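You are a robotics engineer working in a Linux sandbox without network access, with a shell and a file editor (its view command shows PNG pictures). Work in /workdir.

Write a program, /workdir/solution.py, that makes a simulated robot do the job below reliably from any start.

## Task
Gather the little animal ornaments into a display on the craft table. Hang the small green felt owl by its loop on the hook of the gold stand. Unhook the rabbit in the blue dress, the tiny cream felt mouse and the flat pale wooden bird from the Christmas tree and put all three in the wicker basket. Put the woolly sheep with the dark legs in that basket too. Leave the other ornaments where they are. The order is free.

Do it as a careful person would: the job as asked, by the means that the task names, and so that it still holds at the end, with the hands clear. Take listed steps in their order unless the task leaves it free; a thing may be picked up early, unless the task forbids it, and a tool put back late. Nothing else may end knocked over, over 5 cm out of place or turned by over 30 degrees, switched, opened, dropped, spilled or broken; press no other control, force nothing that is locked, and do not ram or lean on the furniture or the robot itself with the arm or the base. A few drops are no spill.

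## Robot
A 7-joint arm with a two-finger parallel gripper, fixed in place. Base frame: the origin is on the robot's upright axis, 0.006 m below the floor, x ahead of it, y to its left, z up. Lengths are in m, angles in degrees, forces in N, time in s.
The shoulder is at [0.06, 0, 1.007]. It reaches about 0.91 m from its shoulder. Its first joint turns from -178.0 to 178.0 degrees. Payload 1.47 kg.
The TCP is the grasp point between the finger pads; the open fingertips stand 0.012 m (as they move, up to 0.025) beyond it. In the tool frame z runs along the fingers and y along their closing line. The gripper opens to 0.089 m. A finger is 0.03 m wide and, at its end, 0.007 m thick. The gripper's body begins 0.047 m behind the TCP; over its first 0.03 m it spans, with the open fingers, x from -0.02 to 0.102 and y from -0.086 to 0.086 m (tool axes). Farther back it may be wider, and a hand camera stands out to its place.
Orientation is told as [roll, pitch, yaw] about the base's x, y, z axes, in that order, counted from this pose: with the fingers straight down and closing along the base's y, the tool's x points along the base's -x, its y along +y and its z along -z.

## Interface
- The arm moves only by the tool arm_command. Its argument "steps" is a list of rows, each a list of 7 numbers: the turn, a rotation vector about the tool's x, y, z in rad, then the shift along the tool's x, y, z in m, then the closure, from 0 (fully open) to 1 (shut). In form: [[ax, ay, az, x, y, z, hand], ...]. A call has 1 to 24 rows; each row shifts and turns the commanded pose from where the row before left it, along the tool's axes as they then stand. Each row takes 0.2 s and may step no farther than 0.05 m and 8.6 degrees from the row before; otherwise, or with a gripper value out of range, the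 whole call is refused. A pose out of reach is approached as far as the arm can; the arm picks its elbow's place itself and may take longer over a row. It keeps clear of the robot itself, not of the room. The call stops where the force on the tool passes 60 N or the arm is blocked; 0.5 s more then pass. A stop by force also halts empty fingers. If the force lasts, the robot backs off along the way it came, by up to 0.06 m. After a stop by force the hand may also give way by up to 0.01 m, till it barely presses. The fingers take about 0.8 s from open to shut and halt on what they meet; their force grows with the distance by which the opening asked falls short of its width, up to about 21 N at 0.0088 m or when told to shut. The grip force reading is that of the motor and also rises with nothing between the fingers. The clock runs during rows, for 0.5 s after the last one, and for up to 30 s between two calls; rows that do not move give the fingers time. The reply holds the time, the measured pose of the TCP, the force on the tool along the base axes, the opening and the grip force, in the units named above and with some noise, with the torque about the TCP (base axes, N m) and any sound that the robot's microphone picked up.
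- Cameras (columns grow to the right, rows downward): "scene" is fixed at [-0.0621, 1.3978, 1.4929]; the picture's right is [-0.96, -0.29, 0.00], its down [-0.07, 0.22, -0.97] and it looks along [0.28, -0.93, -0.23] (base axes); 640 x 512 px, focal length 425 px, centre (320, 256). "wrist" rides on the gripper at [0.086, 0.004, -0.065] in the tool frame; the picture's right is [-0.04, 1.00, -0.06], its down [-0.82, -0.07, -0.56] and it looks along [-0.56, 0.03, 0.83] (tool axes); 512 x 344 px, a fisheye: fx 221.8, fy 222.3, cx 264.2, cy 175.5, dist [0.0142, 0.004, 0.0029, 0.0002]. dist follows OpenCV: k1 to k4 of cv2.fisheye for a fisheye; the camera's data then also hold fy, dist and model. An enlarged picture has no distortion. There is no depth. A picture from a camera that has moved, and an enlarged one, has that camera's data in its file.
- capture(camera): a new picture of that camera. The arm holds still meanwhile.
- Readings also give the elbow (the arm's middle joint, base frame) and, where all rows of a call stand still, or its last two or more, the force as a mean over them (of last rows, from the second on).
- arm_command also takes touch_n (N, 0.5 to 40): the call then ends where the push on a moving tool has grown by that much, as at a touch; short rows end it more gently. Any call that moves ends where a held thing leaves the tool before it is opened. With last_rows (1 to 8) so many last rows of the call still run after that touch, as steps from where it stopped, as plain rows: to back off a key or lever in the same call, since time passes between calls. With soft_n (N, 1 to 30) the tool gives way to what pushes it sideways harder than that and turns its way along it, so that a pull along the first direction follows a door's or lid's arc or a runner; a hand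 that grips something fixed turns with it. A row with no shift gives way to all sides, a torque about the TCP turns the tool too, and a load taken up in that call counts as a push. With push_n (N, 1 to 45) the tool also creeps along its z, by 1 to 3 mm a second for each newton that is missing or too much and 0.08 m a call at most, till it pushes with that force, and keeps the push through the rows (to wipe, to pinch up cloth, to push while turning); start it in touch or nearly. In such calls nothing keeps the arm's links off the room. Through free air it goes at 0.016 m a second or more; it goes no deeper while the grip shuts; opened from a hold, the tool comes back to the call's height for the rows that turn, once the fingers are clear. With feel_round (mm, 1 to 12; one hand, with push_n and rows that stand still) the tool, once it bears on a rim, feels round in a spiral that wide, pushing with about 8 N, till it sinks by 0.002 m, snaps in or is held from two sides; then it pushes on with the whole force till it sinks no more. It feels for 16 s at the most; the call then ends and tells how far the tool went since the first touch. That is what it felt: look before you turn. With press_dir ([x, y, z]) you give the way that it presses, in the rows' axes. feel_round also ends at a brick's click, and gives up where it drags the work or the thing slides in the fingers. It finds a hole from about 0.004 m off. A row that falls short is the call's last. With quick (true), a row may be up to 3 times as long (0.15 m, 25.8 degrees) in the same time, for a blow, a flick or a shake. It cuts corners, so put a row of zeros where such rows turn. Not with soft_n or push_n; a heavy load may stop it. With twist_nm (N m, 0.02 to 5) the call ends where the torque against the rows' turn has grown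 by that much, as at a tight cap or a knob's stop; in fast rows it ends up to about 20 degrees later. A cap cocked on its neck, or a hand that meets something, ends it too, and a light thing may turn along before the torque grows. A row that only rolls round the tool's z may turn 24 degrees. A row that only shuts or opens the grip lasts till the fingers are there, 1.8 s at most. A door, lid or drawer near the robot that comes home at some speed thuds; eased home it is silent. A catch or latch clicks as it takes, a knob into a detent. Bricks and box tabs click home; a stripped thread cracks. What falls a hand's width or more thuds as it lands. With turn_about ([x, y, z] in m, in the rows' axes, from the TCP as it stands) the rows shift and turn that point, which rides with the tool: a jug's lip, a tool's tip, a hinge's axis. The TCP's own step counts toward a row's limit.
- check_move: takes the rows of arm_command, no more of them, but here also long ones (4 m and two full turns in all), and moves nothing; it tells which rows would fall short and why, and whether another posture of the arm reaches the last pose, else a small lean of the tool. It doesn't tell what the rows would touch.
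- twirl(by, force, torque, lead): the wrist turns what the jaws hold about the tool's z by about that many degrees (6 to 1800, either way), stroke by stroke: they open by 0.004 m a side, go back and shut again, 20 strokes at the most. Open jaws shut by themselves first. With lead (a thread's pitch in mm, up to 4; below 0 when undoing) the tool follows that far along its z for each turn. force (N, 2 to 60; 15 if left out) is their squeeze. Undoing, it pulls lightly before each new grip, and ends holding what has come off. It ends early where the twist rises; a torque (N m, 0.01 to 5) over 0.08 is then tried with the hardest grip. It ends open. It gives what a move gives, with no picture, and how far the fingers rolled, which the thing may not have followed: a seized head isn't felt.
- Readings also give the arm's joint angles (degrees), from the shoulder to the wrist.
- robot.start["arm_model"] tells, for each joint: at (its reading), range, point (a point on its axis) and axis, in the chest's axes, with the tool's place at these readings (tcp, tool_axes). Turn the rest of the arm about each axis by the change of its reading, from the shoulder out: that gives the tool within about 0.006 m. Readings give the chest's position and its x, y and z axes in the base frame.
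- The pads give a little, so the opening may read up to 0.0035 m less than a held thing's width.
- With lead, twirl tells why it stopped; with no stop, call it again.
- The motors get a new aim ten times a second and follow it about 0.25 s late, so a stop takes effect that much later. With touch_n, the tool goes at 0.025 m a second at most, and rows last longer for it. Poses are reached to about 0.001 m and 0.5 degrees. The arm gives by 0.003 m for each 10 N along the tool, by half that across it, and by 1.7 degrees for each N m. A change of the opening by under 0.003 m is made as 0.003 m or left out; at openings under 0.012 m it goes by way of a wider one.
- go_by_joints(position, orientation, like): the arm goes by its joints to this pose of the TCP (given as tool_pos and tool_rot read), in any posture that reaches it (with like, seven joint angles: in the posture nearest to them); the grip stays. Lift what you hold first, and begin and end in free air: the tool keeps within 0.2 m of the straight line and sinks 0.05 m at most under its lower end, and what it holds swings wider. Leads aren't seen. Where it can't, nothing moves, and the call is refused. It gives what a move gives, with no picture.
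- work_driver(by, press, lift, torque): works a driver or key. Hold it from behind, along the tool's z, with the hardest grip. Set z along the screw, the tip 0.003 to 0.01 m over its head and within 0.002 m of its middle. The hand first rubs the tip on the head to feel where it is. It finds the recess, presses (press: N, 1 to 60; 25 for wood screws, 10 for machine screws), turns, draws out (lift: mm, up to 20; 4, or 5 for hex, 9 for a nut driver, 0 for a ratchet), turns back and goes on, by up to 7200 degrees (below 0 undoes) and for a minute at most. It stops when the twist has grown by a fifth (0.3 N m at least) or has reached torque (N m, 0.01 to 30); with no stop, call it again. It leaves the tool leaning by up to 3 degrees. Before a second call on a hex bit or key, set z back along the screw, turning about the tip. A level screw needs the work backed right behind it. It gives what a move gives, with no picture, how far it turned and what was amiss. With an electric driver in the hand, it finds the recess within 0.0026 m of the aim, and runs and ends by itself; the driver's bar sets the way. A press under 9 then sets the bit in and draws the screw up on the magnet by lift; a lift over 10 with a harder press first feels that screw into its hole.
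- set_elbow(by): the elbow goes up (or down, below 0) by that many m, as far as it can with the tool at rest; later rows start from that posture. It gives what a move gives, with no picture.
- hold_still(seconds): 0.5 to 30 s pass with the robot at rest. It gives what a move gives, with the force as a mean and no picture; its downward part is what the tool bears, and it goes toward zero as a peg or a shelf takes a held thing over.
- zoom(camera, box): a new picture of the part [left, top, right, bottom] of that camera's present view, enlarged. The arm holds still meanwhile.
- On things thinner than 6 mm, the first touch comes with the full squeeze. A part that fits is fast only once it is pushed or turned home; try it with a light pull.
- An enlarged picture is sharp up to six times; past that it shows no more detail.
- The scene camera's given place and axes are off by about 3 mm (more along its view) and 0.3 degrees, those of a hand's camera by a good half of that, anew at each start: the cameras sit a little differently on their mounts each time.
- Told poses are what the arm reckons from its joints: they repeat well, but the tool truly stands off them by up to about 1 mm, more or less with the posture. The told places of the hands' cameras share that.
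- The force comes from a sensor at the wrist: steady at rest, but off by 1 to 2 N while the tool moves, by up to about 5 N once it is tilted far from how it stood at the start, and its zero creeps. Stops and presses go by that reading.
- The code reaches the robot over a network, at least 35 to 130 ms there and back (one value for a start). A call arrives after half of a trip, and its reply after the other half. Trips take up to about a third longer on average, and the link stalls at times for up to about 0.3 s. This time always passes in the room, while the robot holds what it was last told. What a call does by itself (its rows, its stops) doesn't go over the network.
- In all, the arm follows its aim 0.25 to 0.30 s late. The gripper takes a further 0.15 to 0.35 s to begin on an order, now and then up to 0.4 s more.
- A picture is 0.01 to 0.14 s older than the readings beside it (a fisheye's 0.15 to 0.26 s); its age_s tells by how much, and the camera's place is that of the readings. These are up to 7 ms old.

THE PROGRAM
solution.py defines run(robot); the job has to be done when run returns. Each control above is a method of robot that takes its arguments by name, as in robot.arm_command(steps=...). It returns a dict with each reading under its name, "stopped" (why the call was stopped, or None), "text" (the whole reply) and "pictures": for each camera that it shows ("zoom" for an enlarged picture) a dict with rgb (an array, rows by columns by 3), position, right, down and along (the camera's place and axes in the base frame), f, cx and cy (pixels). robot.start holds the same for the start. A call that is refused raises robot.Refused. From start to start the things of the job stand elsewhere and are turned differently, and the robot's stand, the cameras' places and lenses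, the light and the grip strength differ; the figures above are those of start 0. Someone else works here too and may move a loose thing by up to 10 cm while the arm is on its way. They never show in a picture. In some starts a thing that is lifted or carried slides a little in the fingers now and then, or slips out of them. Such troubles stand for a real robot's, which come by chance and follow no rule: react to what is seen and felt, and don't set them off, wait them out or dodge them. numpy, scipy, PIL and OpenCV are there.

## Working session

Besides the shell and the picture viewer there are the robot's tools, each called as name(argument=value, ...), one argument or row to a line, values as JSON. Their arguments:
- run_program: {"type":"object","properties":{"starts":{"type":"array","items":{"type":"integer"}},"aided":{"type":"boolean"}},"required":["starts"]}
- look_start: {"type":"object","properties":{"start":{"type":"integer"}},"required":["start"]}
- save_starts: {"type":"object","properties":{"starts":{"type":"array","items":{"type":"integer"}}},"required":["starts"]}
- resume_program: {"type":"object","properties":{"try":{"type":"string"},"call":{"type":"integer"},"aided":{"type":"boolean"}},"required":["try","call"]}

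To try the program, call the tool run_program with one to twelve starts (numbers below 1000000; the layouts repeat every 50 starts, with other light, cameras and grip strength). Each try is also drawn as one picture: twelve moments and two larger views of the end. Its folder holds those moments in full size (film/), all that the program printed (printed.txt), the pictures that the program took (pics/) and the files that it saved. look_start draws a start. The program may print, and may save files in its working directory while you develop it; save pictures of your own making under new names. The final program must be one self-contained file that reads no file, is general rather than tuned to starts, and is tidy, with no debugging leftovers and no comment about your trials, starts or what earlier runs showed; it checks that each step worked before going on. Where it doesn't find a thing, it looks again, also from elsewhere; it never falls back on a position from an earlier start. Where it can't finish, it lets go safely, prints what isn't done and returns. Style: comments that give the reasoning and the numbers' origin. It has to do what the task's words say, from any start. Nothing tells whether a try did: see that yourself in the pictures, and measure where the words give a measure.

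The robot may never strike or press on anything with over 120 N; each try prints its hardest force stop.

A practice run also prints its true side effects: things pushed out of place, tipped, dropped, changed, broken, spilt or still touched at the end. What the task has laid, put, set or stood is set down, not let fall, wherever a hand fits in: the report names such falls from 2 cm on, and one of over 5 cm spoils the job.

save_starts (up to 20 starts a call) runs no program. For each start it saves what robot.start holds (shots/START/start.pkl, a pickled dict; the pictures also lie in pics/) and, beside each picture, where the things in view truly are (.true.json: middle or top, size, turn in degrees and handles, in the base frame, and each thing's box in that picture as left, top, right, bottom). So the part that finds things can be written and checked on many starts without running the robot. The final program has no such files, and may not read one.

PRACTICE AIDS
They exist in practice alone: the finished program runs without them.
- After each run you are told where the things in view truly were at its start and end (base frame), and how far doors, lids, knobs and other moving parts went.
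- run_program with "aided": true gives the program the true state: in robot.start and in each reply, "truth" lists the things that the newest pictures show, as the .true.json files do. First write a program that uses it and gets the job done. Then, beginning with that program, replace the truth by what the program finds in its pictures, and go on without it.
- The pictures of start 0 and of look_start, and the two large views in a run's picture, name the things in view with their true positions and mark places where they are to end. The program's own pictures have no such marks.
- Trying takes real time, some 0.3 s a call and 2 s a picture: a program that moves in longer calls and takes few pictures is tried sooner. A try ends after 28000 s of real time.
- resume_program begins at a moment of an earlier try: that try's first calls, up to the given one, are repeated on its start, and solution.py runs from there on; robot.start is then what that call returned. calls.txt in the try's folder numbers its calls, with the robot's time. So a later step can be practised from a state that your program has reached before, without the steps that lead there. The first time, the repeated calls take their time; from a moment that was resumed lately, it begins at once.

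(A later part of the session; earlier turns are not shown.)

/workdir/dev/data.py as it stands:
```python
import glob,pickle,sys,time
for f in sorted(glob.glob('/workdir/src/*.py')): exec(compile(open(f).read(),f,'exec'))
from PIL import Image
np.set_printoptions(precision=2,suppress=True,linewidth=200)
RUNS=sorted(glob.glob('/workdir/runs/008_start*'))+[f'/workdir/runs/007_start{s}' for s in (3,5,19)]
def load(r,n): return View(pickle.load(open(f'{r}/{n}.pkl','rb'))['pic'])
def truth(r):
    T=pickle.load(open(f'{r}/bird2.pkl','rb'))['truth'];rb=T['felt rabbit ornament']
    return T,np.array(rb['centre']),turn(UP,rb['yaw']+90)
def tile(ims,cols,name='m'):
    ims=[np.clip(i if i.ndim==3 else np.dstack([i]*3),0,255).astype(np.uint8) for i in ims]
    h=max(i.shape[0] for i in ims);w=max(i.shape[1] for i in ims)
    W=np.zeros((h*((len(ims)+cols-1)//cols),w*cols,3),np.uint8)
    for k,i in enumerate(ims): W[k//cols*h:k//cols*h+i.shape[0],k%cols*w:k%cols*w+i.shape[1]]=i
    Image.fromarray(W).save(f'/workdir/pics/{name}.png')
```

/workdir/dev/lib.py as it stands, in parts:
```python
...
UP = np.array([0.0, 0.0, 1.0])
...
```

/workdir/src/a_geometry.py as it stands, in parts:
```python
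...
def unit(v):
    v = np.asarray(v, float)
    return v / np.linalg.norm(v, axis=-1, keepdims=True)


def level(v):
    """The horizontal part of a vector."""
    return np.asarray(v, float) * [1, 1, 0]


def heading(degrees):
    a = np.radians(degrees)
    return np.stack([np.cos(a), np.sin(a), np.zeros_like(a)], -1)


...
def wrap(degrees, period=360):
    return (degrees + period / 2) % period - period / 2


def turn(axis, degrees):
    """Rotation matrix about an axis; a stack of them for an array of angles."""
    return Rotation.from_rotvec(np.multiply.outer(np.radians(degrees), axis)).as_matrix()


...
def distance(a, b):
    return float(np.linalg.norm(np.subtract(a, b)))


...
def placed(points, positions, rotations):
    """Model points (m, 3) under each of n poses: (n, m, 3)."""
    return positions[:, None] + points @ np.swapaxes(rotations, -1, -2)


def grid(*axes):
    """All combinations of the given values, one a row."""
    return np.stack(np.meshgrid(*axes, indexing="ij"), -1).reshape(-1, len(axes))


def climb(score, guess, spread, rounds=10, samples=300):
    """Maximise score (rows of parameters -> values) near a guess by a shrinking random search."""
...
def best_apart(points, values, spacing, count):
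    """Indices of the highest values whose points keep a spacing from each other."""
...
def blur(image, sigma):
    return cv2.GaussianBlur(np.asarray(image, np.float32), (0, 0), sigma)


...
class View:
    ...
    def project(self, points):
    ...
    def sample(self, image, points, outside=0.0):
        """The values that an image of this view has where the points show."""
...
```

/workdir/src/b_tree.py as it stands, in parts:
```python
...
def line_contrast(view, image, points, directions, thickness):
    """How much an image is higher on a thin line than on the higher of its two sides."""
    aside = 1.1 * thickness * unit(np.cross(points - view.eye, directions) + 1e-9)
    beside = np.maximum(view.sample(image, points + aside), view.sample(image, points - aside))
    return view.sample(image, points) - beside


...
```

View /workdir/pics/m.png

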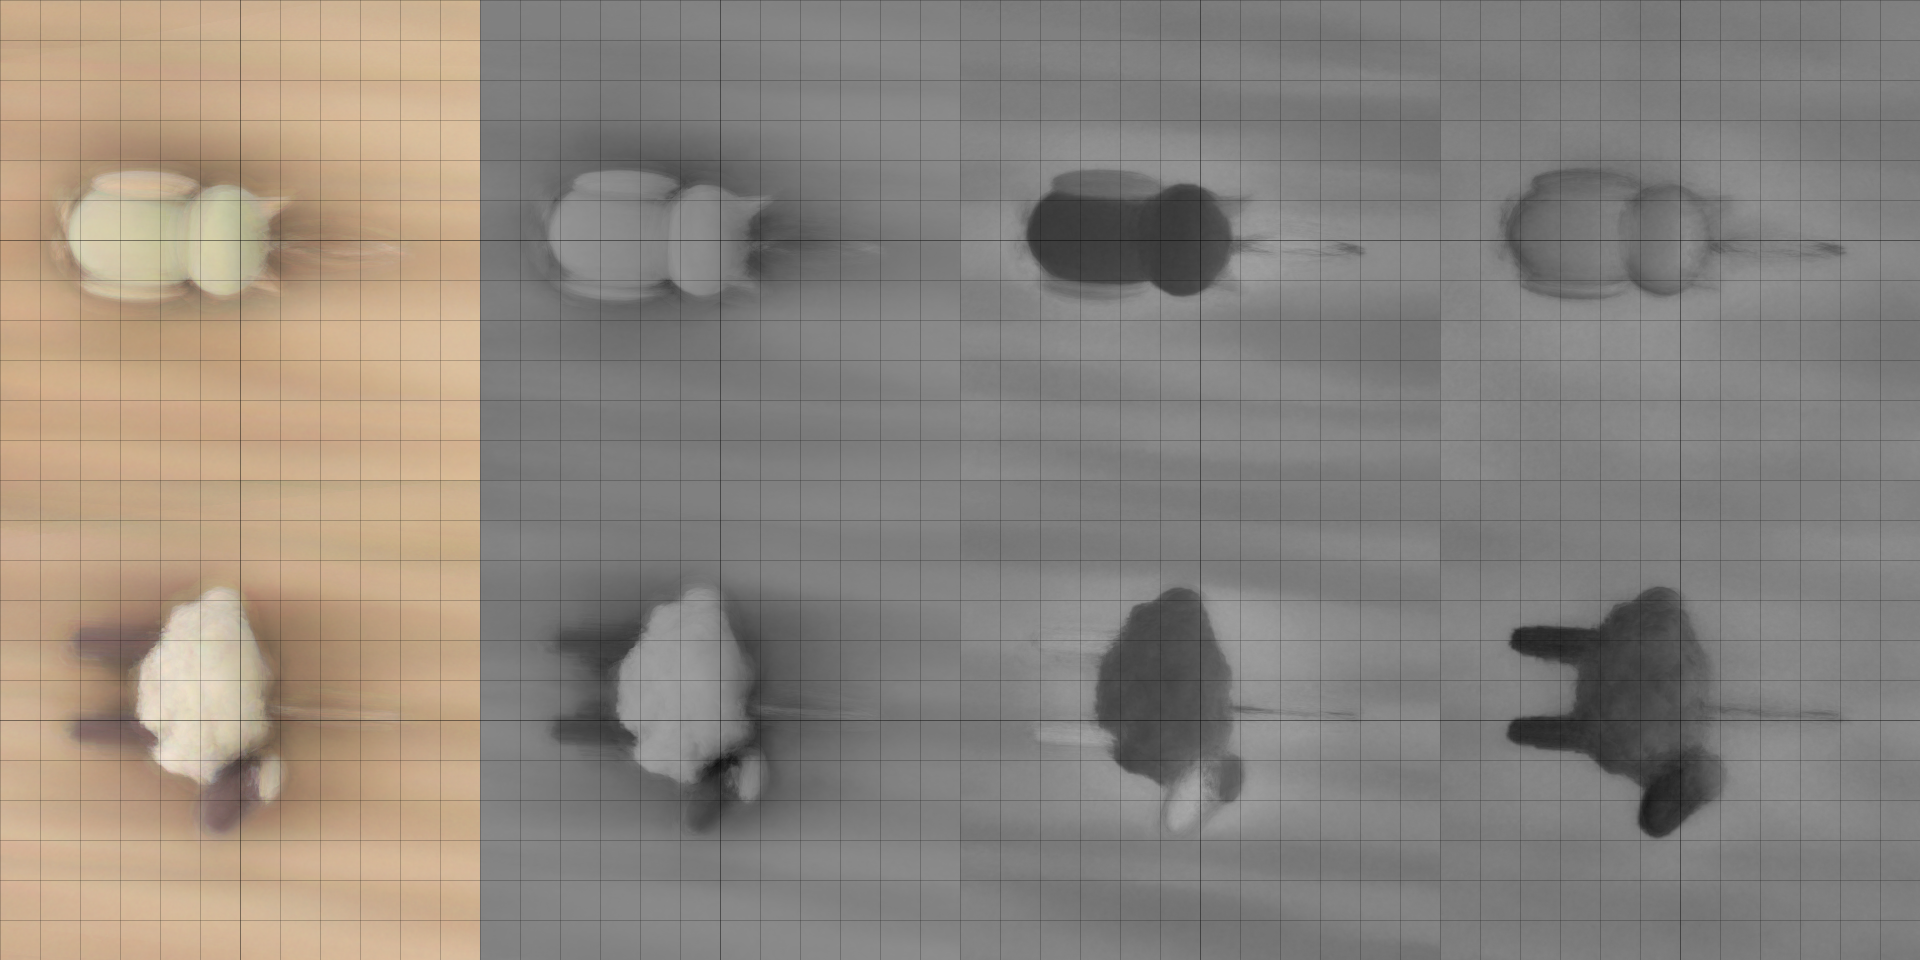

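```bash
cd /workdir; cat > src/c_table.py <<'E'


# ----------------------------------------------------------------------------
# Seeing the things on the table
# ----------------------------------------------------------------------------


class TableView(View):
    """A picture of the table, with its tones told against those of the wood."""

    def __init__(self, picture):
        super().__init__(picture)
        # The table top is by far the largest bright, warm surface in view.
        smooth = blur(self.rgb, 2)
        warmth = 2 * smooth[..., 0] - smooth[..., 2]
        tones = self.tones()
        tones -= np.median(tones[warmth > 0.75 * np.percentile(warmth, 97)], 0)
        self.gold = tones[..., 2]
        # Shadows change brightness five times as much as things change the hue, so it is scaled
        # down; clipping keeps the tree and the floor from outweighing everything else.
        self.tint = np.clip(tones * np.float32([0.2, 1, 1]), -0.25, 0.25)
        self.wood = np.abs(blur(self.tint, 1)).max(2) < 0.07


def table_places(height, spacing):
    """A level grid over the half of the arm's reach that is not taken up by the robot's own stand."""
    places = grid(np.arange(-0.3, 1.1, spacing), np.arange(-1, 1, spacing), [height])
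    return places[np.abs(np.linalg.norm(places[:, :2], axis=1) - 0.63) < 0.4]


def table_height(views):
    """The height at which the wood's grain and outline agree between the views."""
    details = []
    for view in views:
        brightness = view.tint[..., 0]
        details.append(np.clip(brightness - blur(brightness, 2), -0.003, 0.003) * view.wood)

    def agreement(height):
        seen = np.array([v.sample(d, table_places(height, 4 * MM)) for v, d in zip(views, details)])
        return (seen.sum(0)**2 - (seen**2).sum(0)).sum()

    rough = max(np.arange(0.6, 0.95, 8 * MM), key=agreement)
    return float(max(rough + MM * np.arange(-8, 9), key=agreement))


class Pattern:
    """How a thing looks from above: patches of tint, with a margin of bare wood around them.

    Each patch is (x, y, half length, half width) in mm and a tint. `height` is that of its widest
    outline over the table; `squareness` is 2 for ellipses and more for rounded boxes.
    """

    def __init__(self, patches, height, spacing, squareness=2):
        self.height, self.main_tint = height, np.array(patches[0][1])
        self.middle, self.radius = MM * np.array([*patches[0][0][:2], 0]), MM * min(patches[0][0][2:])
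        steps = spacing * np.arange(-30, 31)
        points = grid(steps, steps, [0]) @ turn(UP, 17)  # askew, so no row runs along an edge
        tints, used = np.zeros_like(points), np.zeros(len(points), bool)
        for patch, tint in patches:
            offsets, halves = points[:, :2] - MM * np.array(patch[:2]), MM * np.array(patch[2:])
            tints[np.linalg.norm(offsets / halves, squareness, axis=1) < 1] = tint
            used |= np.linalg.norm(offsets / (halves + 3 * spacing), squareness, axis=1) < 1
        self.points = points[used]
        self.tints = (tints[used] - tints[used].mean(0)).astype(np.float32)

    def likeness(self, views, positions, rotations):
        """Correlation with the pictures, 1 at best; contrasts as faint as the grain count little."""
        points, values = placed(self.points, positions, rotations), []
        for view in views:
            seen = view.sample(view.tint, points)
            seen -= seen.mean(1, keepdims=True)
            spread = np.sqrt(((seen**2).mean((1, 2)) + 0.015**2) * (self.tints**2).mean())
            values.append((seen * self.tints).mean((1, 2)) / spread)
        return np.mean(values, 0)


# Tints as measured against the wood. The animals lie with the knot at the origin and the loop along x.
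GREEN_FELT, WING, WOOL = (0.06, -0.13, -0.02), (0.05, -0.07, -0.04), (0.08, -0.10, -0.08)
DARK_FELT, WICKER, GOLD = (-0.07, 0.0, -0.15), (-0.06, 0.03, 0.16), (0.0, -0.05, 0.25)
PATTERNS = {
    "owl": Pattern([((-33, 0, 17.5, 12), GREEN_FELT), ((-11.5, 0, 11, 13.7), GREEN_FELT),
                    ((-31, 13.5, 13, 3), WING), ((-31, -13.5, 13, 3), WING)], 15 * MM, 2.5 * MM),
    "sheep": Pattern([((-17, 4, 16, 23), WOOL), ((-13, 25, 5, 5), WOOL), ((-11, -21, 6, 9), DARK_FELT),
                      ((-41, -6, 9, 3.5), DARK_FELT), ((-41, 16, 9, 3.5), DARK_FELT)], 15 * MM, 3 * MM),
    "basket": Pattern([((0, 0, 134, 97), WICKER)], 88 * MM, 9 * MM, squareness=7),
    "foot": Pattern([((0, 0, 58, 58), GOLD)], 6 * MM, 6 * MM),
}


class Lying:
    """A thing on the table, fitted near a guess at its middle."""

    def __init__(self, views, kind, middle, reach):
        self.kind, pattern = kind, PATTERNS[kind]

        def pose(rows):
            # The last parameter's sign tells which side is up.
            R = turn(UP, rows[:, 3]) @ turn(X, 180 * (rows[:, 4] < 0))
            return rows[:, :3] - R @ pattern.middle, R

        def score(rows):
            return pattern.likeness(views, *pose(rows))

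        # Only several views can tell the height.
        rise = 4 * MM if len(views) > 1 else 0
        rows = np.append(middle, [0, 0]) + grid([0], [0], [0], np.arange(0, 360, 20), [-1, 1])
        rough, _ = climb(score, rows, [reach, reach, rise, 10, 0], rounds=4, samples=150)
        # The first fit may be the wrong way round.
        fits = [climb(score, [*rough[:3], rough[3] + yaw, side], [reach / 2, reach / 2, rise, 5, 0],
                      rounds=5, samples=50) for yaw in (0, 180) for side in (-1, 1)]
        best, self.likeness = max(fits, key=lambda fit: fit[1])
        self.middle, self.yaw, self.origin = best[:3], best[3], pose(best[None])[0][0]


def lying_candidates(views, kind, table):
    """The likeliest things of a kind on the table, best first."""
    pattern = PATTERNS[kind]
    places = table_places(table + pattern.height, max(5 * MM, pattern.radius / 6))
    ring = pattern.radius * heading(np.arange(0.0, 360, 30))
    # A cheap first sieve: the right tint in the middle, and mostly wood around it.
    tinted, clear = [], []
    for view in views:
        tint = np.clip(view.tint @ pattern.main_tint / (pattern.main_tint @ pattern.main_tint), 0, 0.6)
        tinted.append(view.sample(tint, places[:, None] + 0.6 * ring[::3]).mean(1))
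        clear.append(view.sample(view.wood, places[:, None] + ring * (1.3 + 0.02 / pattern.radius)).mean(1))
    chosen = best_apart(places, np.mean(tinted, 0) * np.mean(clear, 0), 0.03 + pattern.radius, 5)
    fits = [Lying(views, kind, places[i], 0.3 * pattern.radius) for i in chosen]
    return sorted(fits, key=lambda fit: -fit.likeness)
E
cd dev; cat > t_tab3.py <<'E'
from data import *
def L(r,n): return TableView(pickle.load(open(f'{r}/{n}.pkl','rb'))['pic'])
close=len(sys.argv)>1
for r in RUNS:
    T,O,Q=truth(r);tz=T['wicker basket']['foot_top_z'][0];t0=time.time()
    vs=[L(r,f'tab{i}') for i in range(3)]
    z=table_height(vs);print(r[-7:],'%3d'%((z-tz)*1000),end=' ')
    for k,N in (('owl','felt owl ornament'),('sheep','felt sheep ornament'),('basket','wicker basket'),('foot','display stand hook')):
        t=T[N];yaw=t['yaw']-(0 if k=='basket' else 90);R=turn(UP,yaw);P=level(t.get('centre',t.get('top')))+tz*UP
        if close: vs=[L(r,n) for n in ([f'{k}{i}' for i in range(2)] if k in('owl','sheep') else ['basketz'] if k=='basket' else ['hookf'])]
        c=lying_candidates(vs,k,z);bad=[f for f in c if distance(f.middle,c[0].middle)>.05]
        print('|',(R.T@(c[0].origin-P)*1000).round().astype(int),round(wrap(c[0].yaw-yaw,180 if k=='basket' else 360)),'%.2f/%.2f'%(c[0].likeness,bad[0].likeness if bad else 0),end=' ')
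    print(round(time.time()-t0),flush=True)
E
python3 t_tab3.py > /tmp/a & python3 t_tab3.py c >/tmp/b; wait; cat /tmp/a /tmp/b
```

```text
start10 -16 | [-48   4   8] -179 0.65/0.54 | [4 4 9] 0 0.68/0.55 | [-16  37  69] 2 0.48/0.41 | [-40   4   0] 60 0.65/0.24 17
tart102  -7 | [-46   5  14] 177 0.71/0.61 | [ 6  6 14] 0 0.72/0.51 | [ 0  5 88] -1 0.65/0.25 | [-42   3  14] -160 0.74/0.43 15
start12 -28 | [ 1  2 -1] -11 0.62/0.57 | [4 4 3] -1 0.65/0.44 | [ 6  3 65] -6 0.47/0.23 | [-41   3  -7] 113 0.51/0.38 12
start14   3 | [ 4 -1 20] -4 0.69/0.56 | [ 9  5 16] 2 0.69/0.54 | [-3  1 86] -1 0.64/0.31 | [-41  11  16] 70 0.69/0.25 17
start15   0 | [ 2  0 14] -3 0.71/0.60 | [ 5  2 13] 0 0.69/0.50 | [ 27 -22  81] 86 0.40/0.24 | [-39   5  14] -14 0.73/0.38 15
start21   0 | [-43  -2  20] 178 0.73/0.61 | [ 8  0 21] 0 0.74/0.55 | [-8 -2 83] 2 0.42/0.36 | [-49  10  15] -166 0.76/0.42 10
start25 -13 | [ 4  0 10] -5 0.70/0.56 | [ 6  4 14] 1 0.69/0.55 | [59 19 54] 0 0.39/0.37 | [-44  10  10] -16 0.72/0.37 13
start26  -9 | [-40   2  17] 177 0.58/0.56 | [11  2  8] -2 0.67/0.46 | [-3 -1 84] 0 0.60/0.32 | [-37   6  10] 41 0.75/0.42 12
_start4   5 | [-44  -2  19] 176 0.72/0.59 | [ 9  1 18] 1 0.73/0.51 | [-4  7 86] 1 0.72/0.35 | [-34  18  23] 56 0.78/0.33 13
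start51 -11 | [-48  -4  12] 179 0.70/0.65 | [ 3 -1 13] 1 0.73/0.39 | [-1 -5 83] 1 0.65/0.34 | [-38  12   4] 169 0.76/0.28 13
_start8 -40 | [  21 -132   -9] -94 0.41/0.40 | [ 20   9 -10] 3 0.53/0.37 | [-2 11 60] 0 0.52/0.35 | [-57 -15 -18] -154 0.68/0.15 11
_start9 -17 | [-47   4   8] 179 0.73/0.59 | [6 4 9] 1 0.73/0.55 | [ 27 -16  78] 88 0.32/0.28 | [-42   3  10] -5 0.75/0.42 7
_start3 -10 | [ 9  2 10] -1 0.74/0.69 | [11  2 11] 0 0.72/0.52 | [ 1  3 79] 0 0.72/0.42 | [-43   3   7] -165 0.76/0.45 7
_start5   1 | [ 2  0 23] -1 0.72/0.58 | [ 7  3 20] -1 0.72/0.56 | [ 3 -3 88] 2 0.42/0.31 | [-41  15  22] -136 0.76/0.42 7
start19  -4 | [ 4 -4 14] -4 0.73/0.62 | [ 7  1 14] 1 0.70/0.48 | [ 16 -46  93] 54 0.37/0.29 | [-43  12  14] 150 0.80/0.36 7
start10 -16 | [-41  -1  13] -179 0.66/0.31 | [ 8  2 16] 1 0.74/0.30 | [-3  2 71] 3 0.61/0.38 | [-40  -5 -11] -123 0.71/0.35 12
tart102  -7 | [-44   8  16] 173 0.71/0.34 | [ 8  7 14] 0 0.72/0.24 | [-1  6 80] -1 0.74/0.00 | [-40  -2  -2] -81 0.69/0.36 8
start12 -28 | [ 8 -2  1] -7 0.52/0.35 | [7 4 9] 1 0.60/0.22 | [-15   3  59] 4 0.60/0.38 | [-38 -16 -23] -168 0.58/0.42 10
start14   3 | [ 7  1 16] -3 0.70/0.32 | [ 9  5 17] 0 0.70/0.27 | [-5 -2 91] 1 0.66/0.00 | [-47   2   9] -4 0.75/0.42 7
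start15   0 | [ 7 -1 14] -4 0.73/0.32 | [ 7  1 17] -1 0.70/0.21 | [ 5  0 87] 1 0.52/0.00 | [-45   2   5] 19 0.75/0.35 9
start21   0 | [ 7 -1 16] -3 0.74/0.35 | [ 8  2 20] 0 0.75/0.26 | [-8 10 88] 15 0.49/0.12 | [-46   6   6] -161 0.76/0.42 14
start25 -13 | [ 6 -1 11] -4 0.65/0.53 | [6 2 9] -1 0.67/0.28 | [-3 20 74] 23 0.47/0.27 | [-41  -5  -8] 70 0.73/0.29 11
start26  -9 | [ 7 -1 15] -4 0.76/0.50 | [ 8  3 14] -1 0.73/0.26 | [ 4 -1 78] 2 0.65/0.37 | [-45   1  -4] 150 0.69/0.47 8
_start4   5 | [ 4 -5 13] -2 0.73/0.55 | [ 7  0 13] 1 0.69/0.30 | [-4 -6 93] 4 0.62/0.21 | [-46   8  11] -49 0.79/0.40 10
start51 -11 | [-47  -4  14] -174 0.66/0.45 | [ 4 -1 10] -1 0.70/0.23 | [-1  0 76] 4 0.65/0.00 | [-39  -3  -6] 72 0.73/0.42 9
_start8 -40 | [  8  -3 -13] -9 0.46/0.29 | [-18   5 -15] 159 0.29/0.24 | [-16  11  47] 7 0.48/0.22 | [-49  -5 -35] -101 0.56/0.27 9
_start9 -17 | [-48   8  14] 173 0.61/0.33 | [ 5  5 13] 1 0.68/0.26 | [ 7 19 70] -12 0.47/0.22 | [-40  -3 -12] -57 0.68/0.41 9
_start3 -10 | [-43   1  14] 180 0.71/0.30 | [ 8  2 13] -1 0.70/0.22 | [ 2  3 77] 0 0.71/0.42 | [-45  -2  -5] 35 0.75/0.37 10
_start5   1 | [-42   1  15] 179 0.65/0.32 | [ 8  4 14] 0 0.69/0.29 | [ 0 10 89] 11 0.47/0.26 | [439 404   7] -32 0.23/0.19 9
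start19  -4 | [ 7 -3 14] -2 0.72/0.32 | [ 9  2 15] 0 0.66/0.22 | [ 6  2 83] -9 0.49/0.36 | [-43   3   1] -45 0.79/0.28 9
```

```bash
cd /workdir/dev; cat > t_tab4.py <<'E'
from data import *
def L(r,n): return TableView(pickle.load(open(f'{r}/{n}.pkl','rb'))['pic'])
ims=[]
for r in RUNS:
    v=L(r,'basket');f=lambda a:a[:240,110:400]
    ims+=[f(v.rgb),f(128+v.gold*600)]
    b=v.tones(.5)[...,0];ims+=[f(blur(abs(b-blur(b,1.2)),2)*6000)]
tile(ims,6)
E
python3 t_tab4.py
```

```text
(no output)
```

View /workdir/pics/m.png

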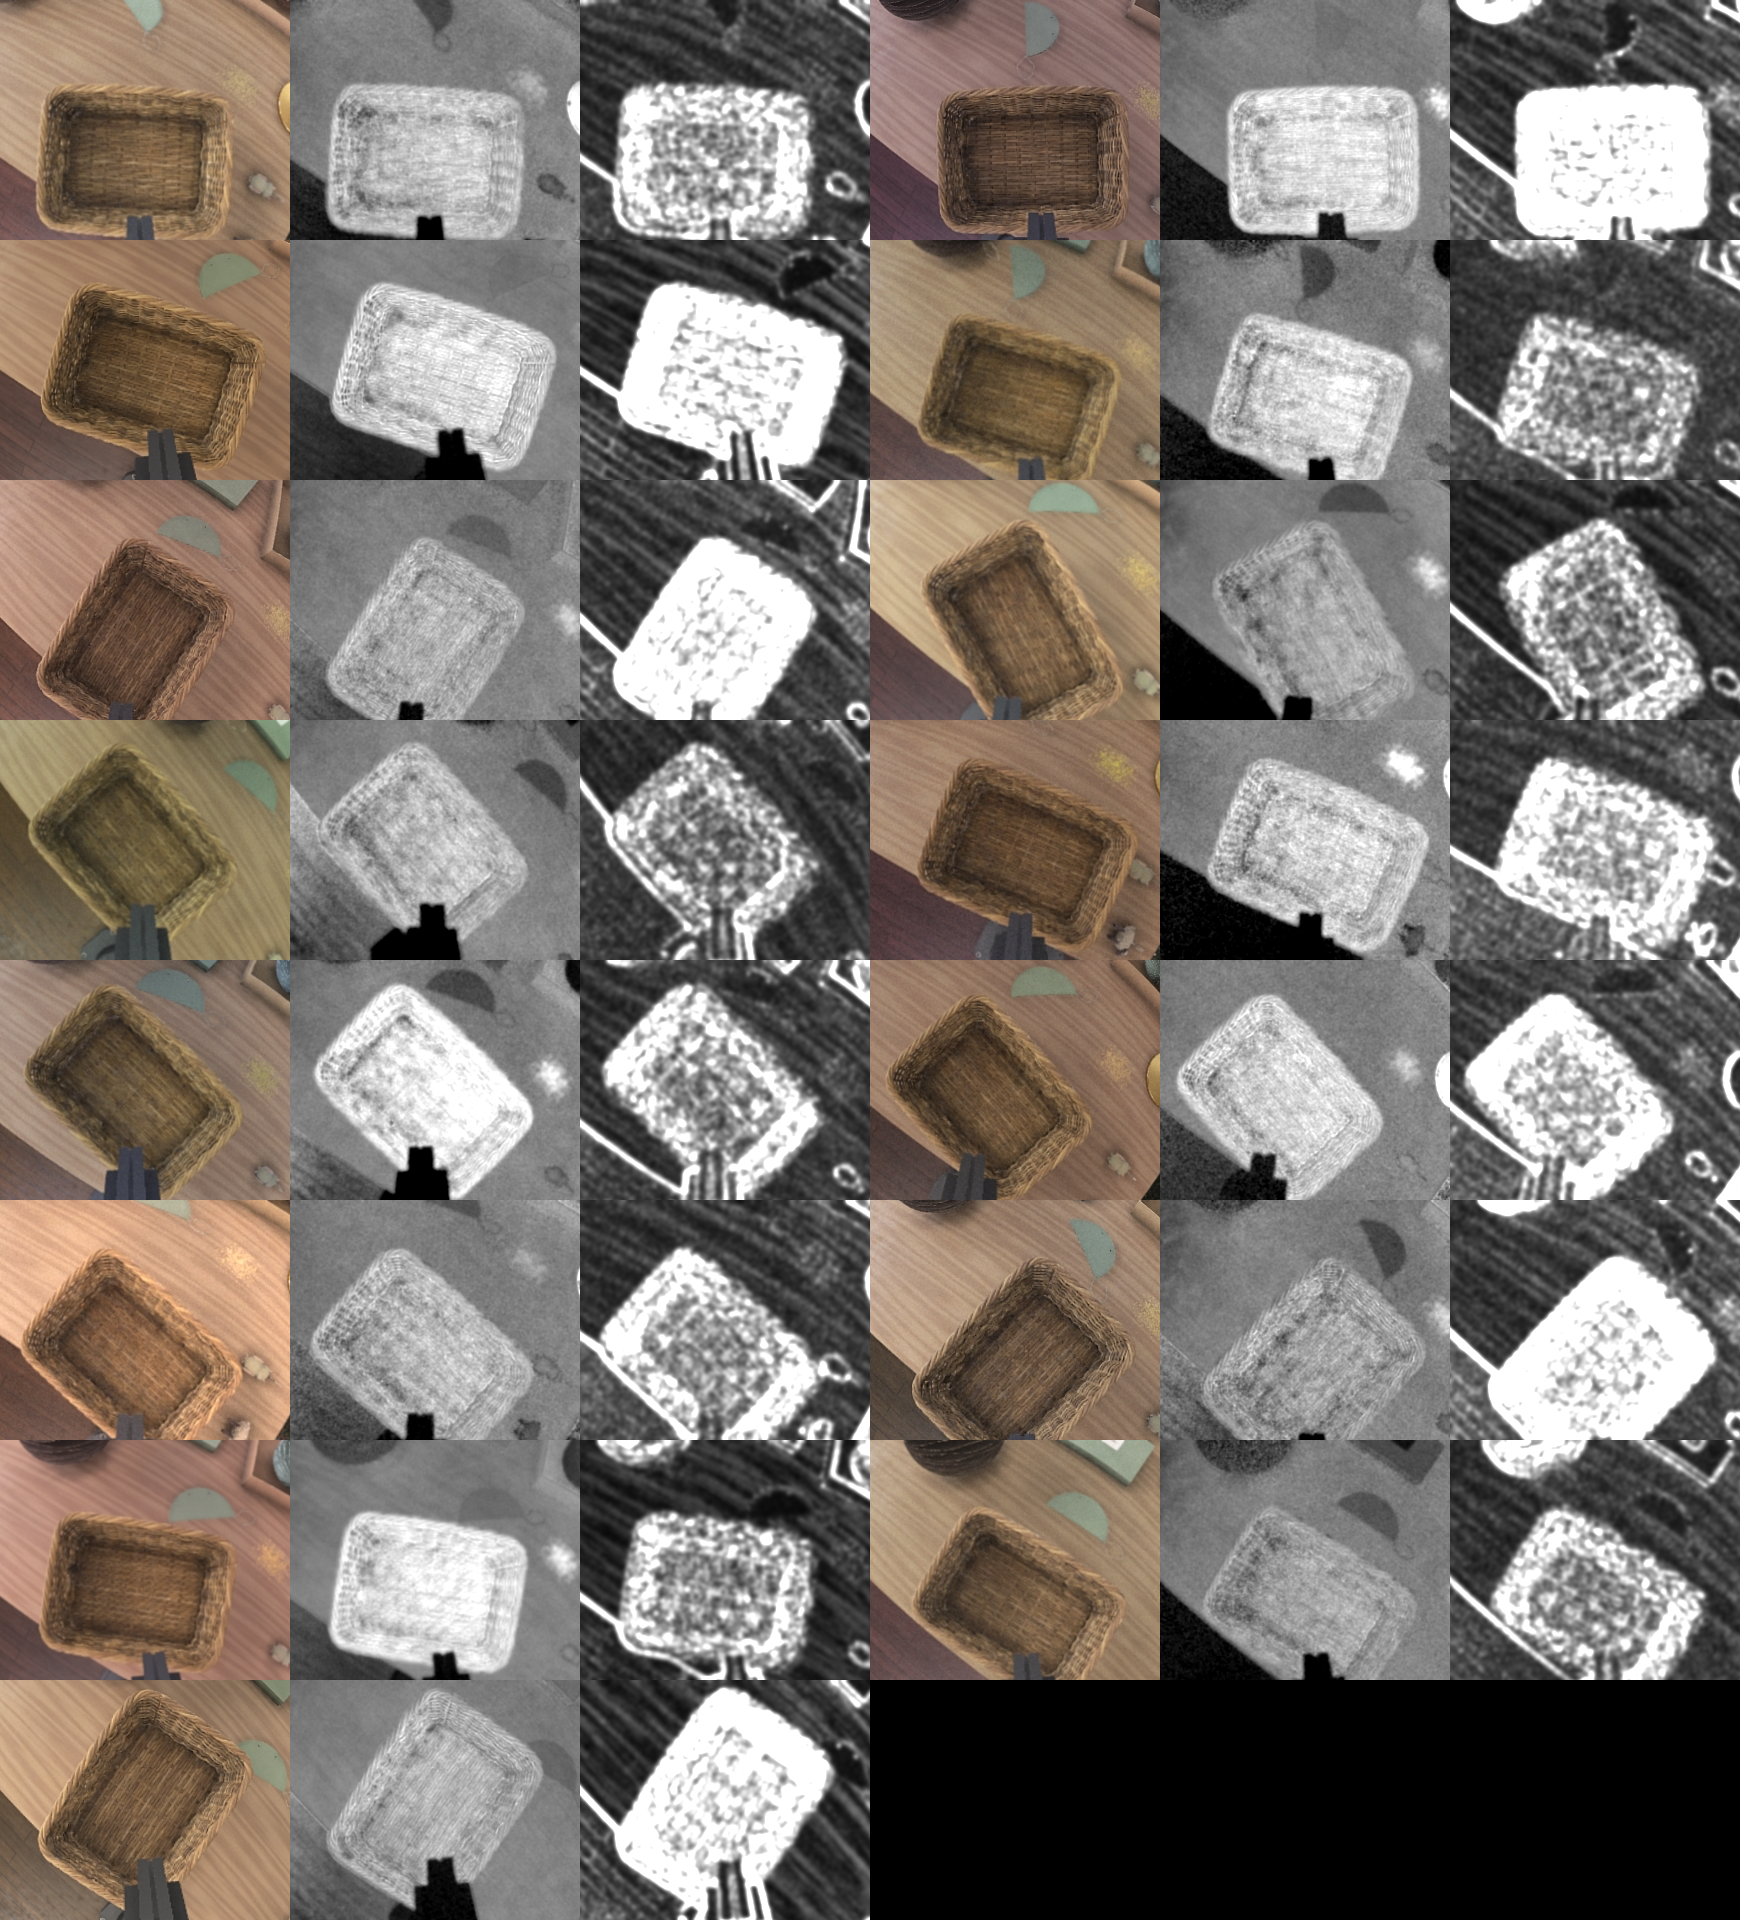

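```bash
cd /workdir; python3 - <<'E'
import re
s=open('src/c_table.py').read()
s=s.replace('''        brightness = view.tint[..., 0]
        details.append(np.clip(brightness - blur(brightness, 2), -0.003, 0.003) * view.wood)
''','''        bright = cv2.erode(np.uint8(view.tint[..., 0] > -0.07), np.ones((7, 7)))
        detail = (blur(view.tint, 0.7) - blur(view.tint, 3)) * [3, 1, 1]
        details.append(np.clip(detail, -0.02, 0.02) * (bright * (blur(view.wood, 15) > 0.4))[..., None])
''')
s=s.replace('''        return (seen.sum(0)**2 - (seen**2).sum(0)).sum()
''','''        return (seen.sum(0)**2).sum() / ((seen**2).sum() + 1e-9)
''')
s=s.replace('''        self.points = points[used]
''','''        self.points = points[used]
        # Tints far outside the pattern's own belong to the floor or the tree, and must not dominate.
        self.lowest, self.highest = np.float32([1.3 * tints.min(0) - 0.02, 1.3 * tints.max(0) + 0.02])
''')
s=s.replace("seen = view.sample(view.tint, points)\n","seen = np.clip(view.sample(view.tint, points), self.lowest, self.highest)\n")
s=s.replace("(-0.06, 0.03, 0.16)","(-0.015, 0.0, 0.09)")
open('src/c_table.py','w').write(s)
E
cd dev; python3 t_tab3.py > /tmp/a & python3 t_tab3.py c >/tmp/b; wait; cat /tmp/a /tmp/b
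```

```text
start10  15 | [-46  -1  18] 178 0.64/0.59 | [ 3  1 14] -1 0.65/0.54 | [ 30 -27  94] -89 0.45/0.19 | [-39  13  10] 107 0.69/0.34 16
tart102   0 | [-46   5  14] 178 0.69/0.63 | [ 6  6 16] -1 0.72/0.52 | [-2  5 86] -2 0.73/0.28 | [-42   2  14] 59 0.80/0.43 15
start12 -13 | [ 2  0 11] -2 0.68/0.61 | [ 3  2 15] 1 0.71/0.48 | [35 -5 60] -89 0.51/0.23 | [-37  14  10] 4 0.56/0.38 12
start14   3 | [ 4 -1 21] -4 0.67/0.62 | [ 8  5 17] 2 0.69/0.54 | [-3  0 84] -1 0.68/0.26 | [-42  11  15] 63 0.73/0.33 14
start15   3 | [ 2  0 15] -3 0.70/0.61 | [ 4  1 14] -2 0.69/0.50 | [-2  0 88] 1 0.48/0.31 | [-39   6  15] 85 0.77/0.38 13
start21   5 | [-43  -1  19] 176 0.71/0.63 | [ 8  0 21] 0 0.74/0.55 | [11  1 95] 3 0.37/0.35 | [-49  10  13] 143 0.81/0.42 15
start25  -3 | [-44   2  13] 177 0.69/0.61 | [ 6  4 13] 1 0.69/0.55 | [77 19 68] 3 0.36/0.27 | [-44  10   9] -27 0.75/0.40 12
start26  -9 | [-39   3  15] 176 0.57/0.54 | [11  2  9] -2 0.67/0.48 | [-1  0 84] 0 0.69/0.31 | [-36   6  12] 37 0.78/0.43 18
_start4   4 | [-45  -4  20] 178 0.67/0.62 | [ 8  1 19] 1 0.73/0.50 | [-6  8 91] 1 0.78/0.37 | [-35  17  22] 54 0.81/0.34 15
start51  -2 | [-48  -4  13] 179 0.70/0.65 | [ 3 -1 14] 1 0.74/0.40 | [-4 -3 83] 0 0.72/0.45 | [-37  14   6] -153 0.79/0.35 9
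_start8   7 | [-43  -3  25] 177 0.58/0.51 | [ 9  0 16] -2 0.64/0.47 | [ 2 -1 90] -1 0.66/0.32 | [-38  10  15] -152 0.79/0.24 8
_start9 -11 | [-48   4   7] 179 0.71/0.64 | [ 5  4 11] 1 0.73/0.55 | [ 310 -212   72] 24 0.29/0.28 | [-41   5  11] 23 0.78/0.41 8
_start3  -9 | [ 8  2 12] 0 0.72/0.70 | [12  3 10] 0 0.72/0.52 | [ 0  2 81] 2 0.82/0.30 | [-40   4  10] -170 0.79/0.32 8
_start5   3 | [ 3  0 22] -3 0.72/0.61 | [ 8  3 19] 0 0.72/0.56 | [ 3 -2 88] 2 0.41/0.32 | [-40  15  22] -117 0.79/0.42 8
start19   1 | [ 5 -4 14] -4 0.73/0.62 | [ 7  1 14] 1 0.70/0.49 | [ 13 -46 100] 66 0.38/0.25 | [-43  11  13] 170 0.83/0.36 8
start10  15 | [11 -2 21] -3 0.70/0.20 | [ 8  2 15] 1 0.75/0.22 | [ 11  -2 103] -1 0.72/0.04 | [-41   9  21] 26 0.88/0.35 8
tart102   0 | [-43   5  17] 177 0.72/0.34 | [ 9  7 15] 0 0.74/0.22 | [ 2  3 88] -1 0.82/0.00 | [-42   0   6] 39 0.79/0.43 8
start12 -13 | [ 4  0 14] -2 0.71/0.57 | [ 6  4 14] 1 0.69/0.26 | [ 4  0 74] 1 0.73/0.34 | [-40  -7  -8] 154 0.70/0.41 10
start14   3 | [ 8  1 17] -4 0.71/0.32 | [ 8  4 17] -1 0.71/0.26 | [-7 -1 91] -1 0.76/0.00 | [-47   2   9] 119 0.81/0.46 10
start15   3 | [ 6 -1 14] -4 0.75/0.31 | [ 7  1 17] -1 0.73/0.22 | [ 0 -3 91] -1 0.66/0.00 | [-44   5   9] -135 0.82/0.38 8
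start21   5 | [ 7 -2 17] -4 0.76/0.35 | [ 8  3 19] 1 0.76/0.26 | [ 0  0 93] 3 0.59/0.09 | [-47   8  11] -71 0.84/0.41 10
start25  -3 | [ 7 -1 11] -3 0.68/0.59 | [7 2 9] 0 0.69/0.31 | [ 6  1 84] 0 0.62/0.22 | [-42   0   2] -169 0.82/0.28 10
start26  -9 | [ 7 -1 13] -4 0.76/0.58 | [ 8  3 16] -1 0.75/0.25 | [ 0 -4 78] 2 0.74/0.42 | [-45  -4  -4] 167 0.73/0.48 9
_start4   4 | [ 5 -5 14] -2 0.75/0.64 | [ 6  0 12] 0 0.70/0.33 | [-4  2 92] 0 0.74/0.11 | [-47   8  10] -95 0.81/0.51 9
start51  -2 | [-46   2  14] 173 0.70/0.49 | [ 4 -1 11] -1 0.73/0.26 | [ 0 -3 85] 0 0.78/0.40 | [-39   2   3] 75 0.81/0.56 9
_start8   7 | [ 7  0 17] -4 0.73/0.34 | [ 8  3 18] -2 0.73/0.30 | [ 2  3 95] 2 0.68/0.00 | [-48   6  13] -150 0.82/0.24 8
_start9 -11 | [ 6  3 20] -3 0.75/0.33 | [ 5  4 16] -1 0.72/0.24 | [-4  6 76] -1 0.57/0.00 | [-40  -1  -6] 178 0.74/0.40 11
_start3  -9 | [ 7  1 14] 0 0.78/0.30 | [ 9  3 15] 0 0.72/0.25 | [ 2  3 78] 0 0.81/0.00 | [-45  -3  -4] 51 0.78/0.40 8
_start5   3 | [-43  -2  18] -172 0.68/0.32 | [ 8  4 15] 0 0.72/0.29 | [ 3  0 91] 1 0.58/0.17 | [436 401   9] 116 0.41/0.34 11
start19   1 | [ 6 -3 14] -3 0.74/0.29 | [ 9  2 14] 0 0.69/0.22 | [ 2 -4 89] 0 0.64/0.25 | [-44   6   7] 29 0.84/0.30 10
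```

```bash
cd /workdir/dev; cat > t_hook.py <<'E'
from data import *
def L(r,n): return TableView(pickle.load(open(f'{r}/{n}.pkl','rb'))['pic'])
C0=np.array([(33,306),(22.5,298),(-54,298),(-81,287),(-96,157),(-43,10)],float)
ims=[];A=[]
for r in RUNS:
    T,O,Q=truth(r);tz=T['wicker basket']['foot_top_z'][0];t=T['display stand hook']
    vs=[L(r,n) for n in ('hook0','hook1','hook2','hookf')]
    R=turn(UP,t['yaw']-90);P=level(t['top'])+tz*UP
    f=np.linspace(.1,.9,8)
    def pts(rows):
        c=rows[:,:12].reshape(-1,6,2)*MM;c=np.stack([c[...,0],0*c[...,0]+rows[:,12:]*MM,c[...,1]],-1)@R.T+P
        d=c[:,1:]-c[:,:-1]
        return (c[:,:-1,None]+d[:,:,None]*f[:,None]).reshape(len(rows),-1,3),np.repeat(unit(d),8,1)
    def sc(rows):
        p,d=pts(rows);return np.mean([np.clip(line_contrast(v,blur(v.gold,1.5),p,d,4*MM),-.05,.5).mean(1) for v in vs],0)
    b,s=climb(sc,[*C0.ravel(),0],[0,0,0,1,0,1,2,0,4,8,4,0,1],rounds=12);A.append(b)
    print(r[-7:],b.round(),round(s,2),round(t['top'][2]-tz,3),t.get('size'))
    if len(ims)<12:
      for v in (vs[0],vs[3]):
        im=v.rgb.copy()
        for u in v.project(pts(b[None])[0][0]): cv2.circle(im,tuple(int(x) for x in u),1,(0,0,255),-1)
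        ims.append(im[:,:500])
print(np.median(A,0));tile(ims,4)
print([k for k in T])
E
python3 t_hook.py
```

```text
start10 [ 33. 306.  22. 297. -54. 297. -84. 287. -91. 178. -64.  10.  -1.] 0.22 0.302 [0.016, 0.06]
tart102 [ 33. 306.  22. 299. -54. 301. -84. 287. -89. 185. -45.  10.  -4.] 0.17 0.303 [0.016, 0.06]
start12 [ 33. 306.  22. 299. -54. 298. -85. 287. -92. 182. -52.  10.  -1.] 0.22 0.302 [0.016, 0.06]
start14 [ 33. 306.  22. 299. -54. 300. -88. 287. -93. 166. -62.  10.  -3.] 0.12 0.303 [0.016, 0.06]
start15 [ 33. 306.  22. 299. -54. 297. -87. 287. -94. 185. -52.  10.  -2.] 0.15 0.303 [0.016, 0.06]
start21 [ 33. 306.  22. 298. -54. 301. -84. 287. -90. 189. -52.  10.   2.] 0.17 0.303 [0.016, 0.06]
start25 [ 33. 306.  22. 298. -54. 296. -84. 287. -90. 189. -49.  10.  -1.] 0.18 0.302 [0.016, 0.06]
start26 [ 33. 306.  22. 300. -54. 297. -85. 287. -92. 183. -52.  10.  -2.] 0.22 0.302 [0.016, 0.06]
_start4 [ 33. 306.  22. 295. -54. 296. -84. 287. -91. 178. -53.  10.   2.] 0.24 0.302 [0.016, 0.06]
start51 [ 33. 306.  22. 297. -54. 295. -78. 287. -85. 188. -44.  10.   1.] 0.19 0.302 [0.016, 0.06]
_start8 [ 33. 306.  22. 300. -54. 299. -87. 287. -93. 181. -52.  10.  -0.] 0.17 0.302 [0.016, 0.06]
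_start9 [ 33. 306.  22. 301. -54. 301. -86. 287. -90. 163. -60.  10.   0.] 0.15 0.303 [0.016, 0.06]
_start3 [ 33. 306.  22. 299. -54. 297. -86. 287. -93. 188. -39.  10.  -2.] 0.17 0.302 [0.016, 0.06]
_start5 [ 33. 306.  22. 299. -54. 299. -85. 287. -92. 182. -54.  10.  -2.] 0.21 0.303 [0.016, 0.06]
start19 [ 33. 306.  22. 297. -54. 297. -84. 287. -91. 186. -53.  10.   1.] 0.19 0.303 [0.016, 0.06]
[ 33.   306.    22.5  298.72 -54.   297.33 -85.07 287.   -90.86 183.09 -52.05  10.    -1.18]
['felt owl ornament', 'display stand hook', 'wooden bird ornament', 'wicker basket', 'felt rabbit ornament', 'felt mouse ornament', 'felt sheep ornament', 'large lace bow', 'teal paper honeycomb ball', 'large ribbon bow', 'pink paper honeycomb drop', 'bauble', 'green fold-out ornament cover', 'small green fold-out paper ornament', 'large brown fold-out paper ornament', 'brown fold-out ornament cover', 'ornament display stand', 'mint paper honeycomb ball', 'small cream paper honeycomb ball', 'brown paper honeycomb drop', 'small green paper honeycomb ball', 'mint bauble', 'felt dove ornament', 'felt bird ornament', 'snow globe ornament', 'small bead garland', 'small gold bauble', 'mottled silver bauble', 'knitted skate ornament', 'wooden carousel ornament', 'olive bauble', 'large bead garland']
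```

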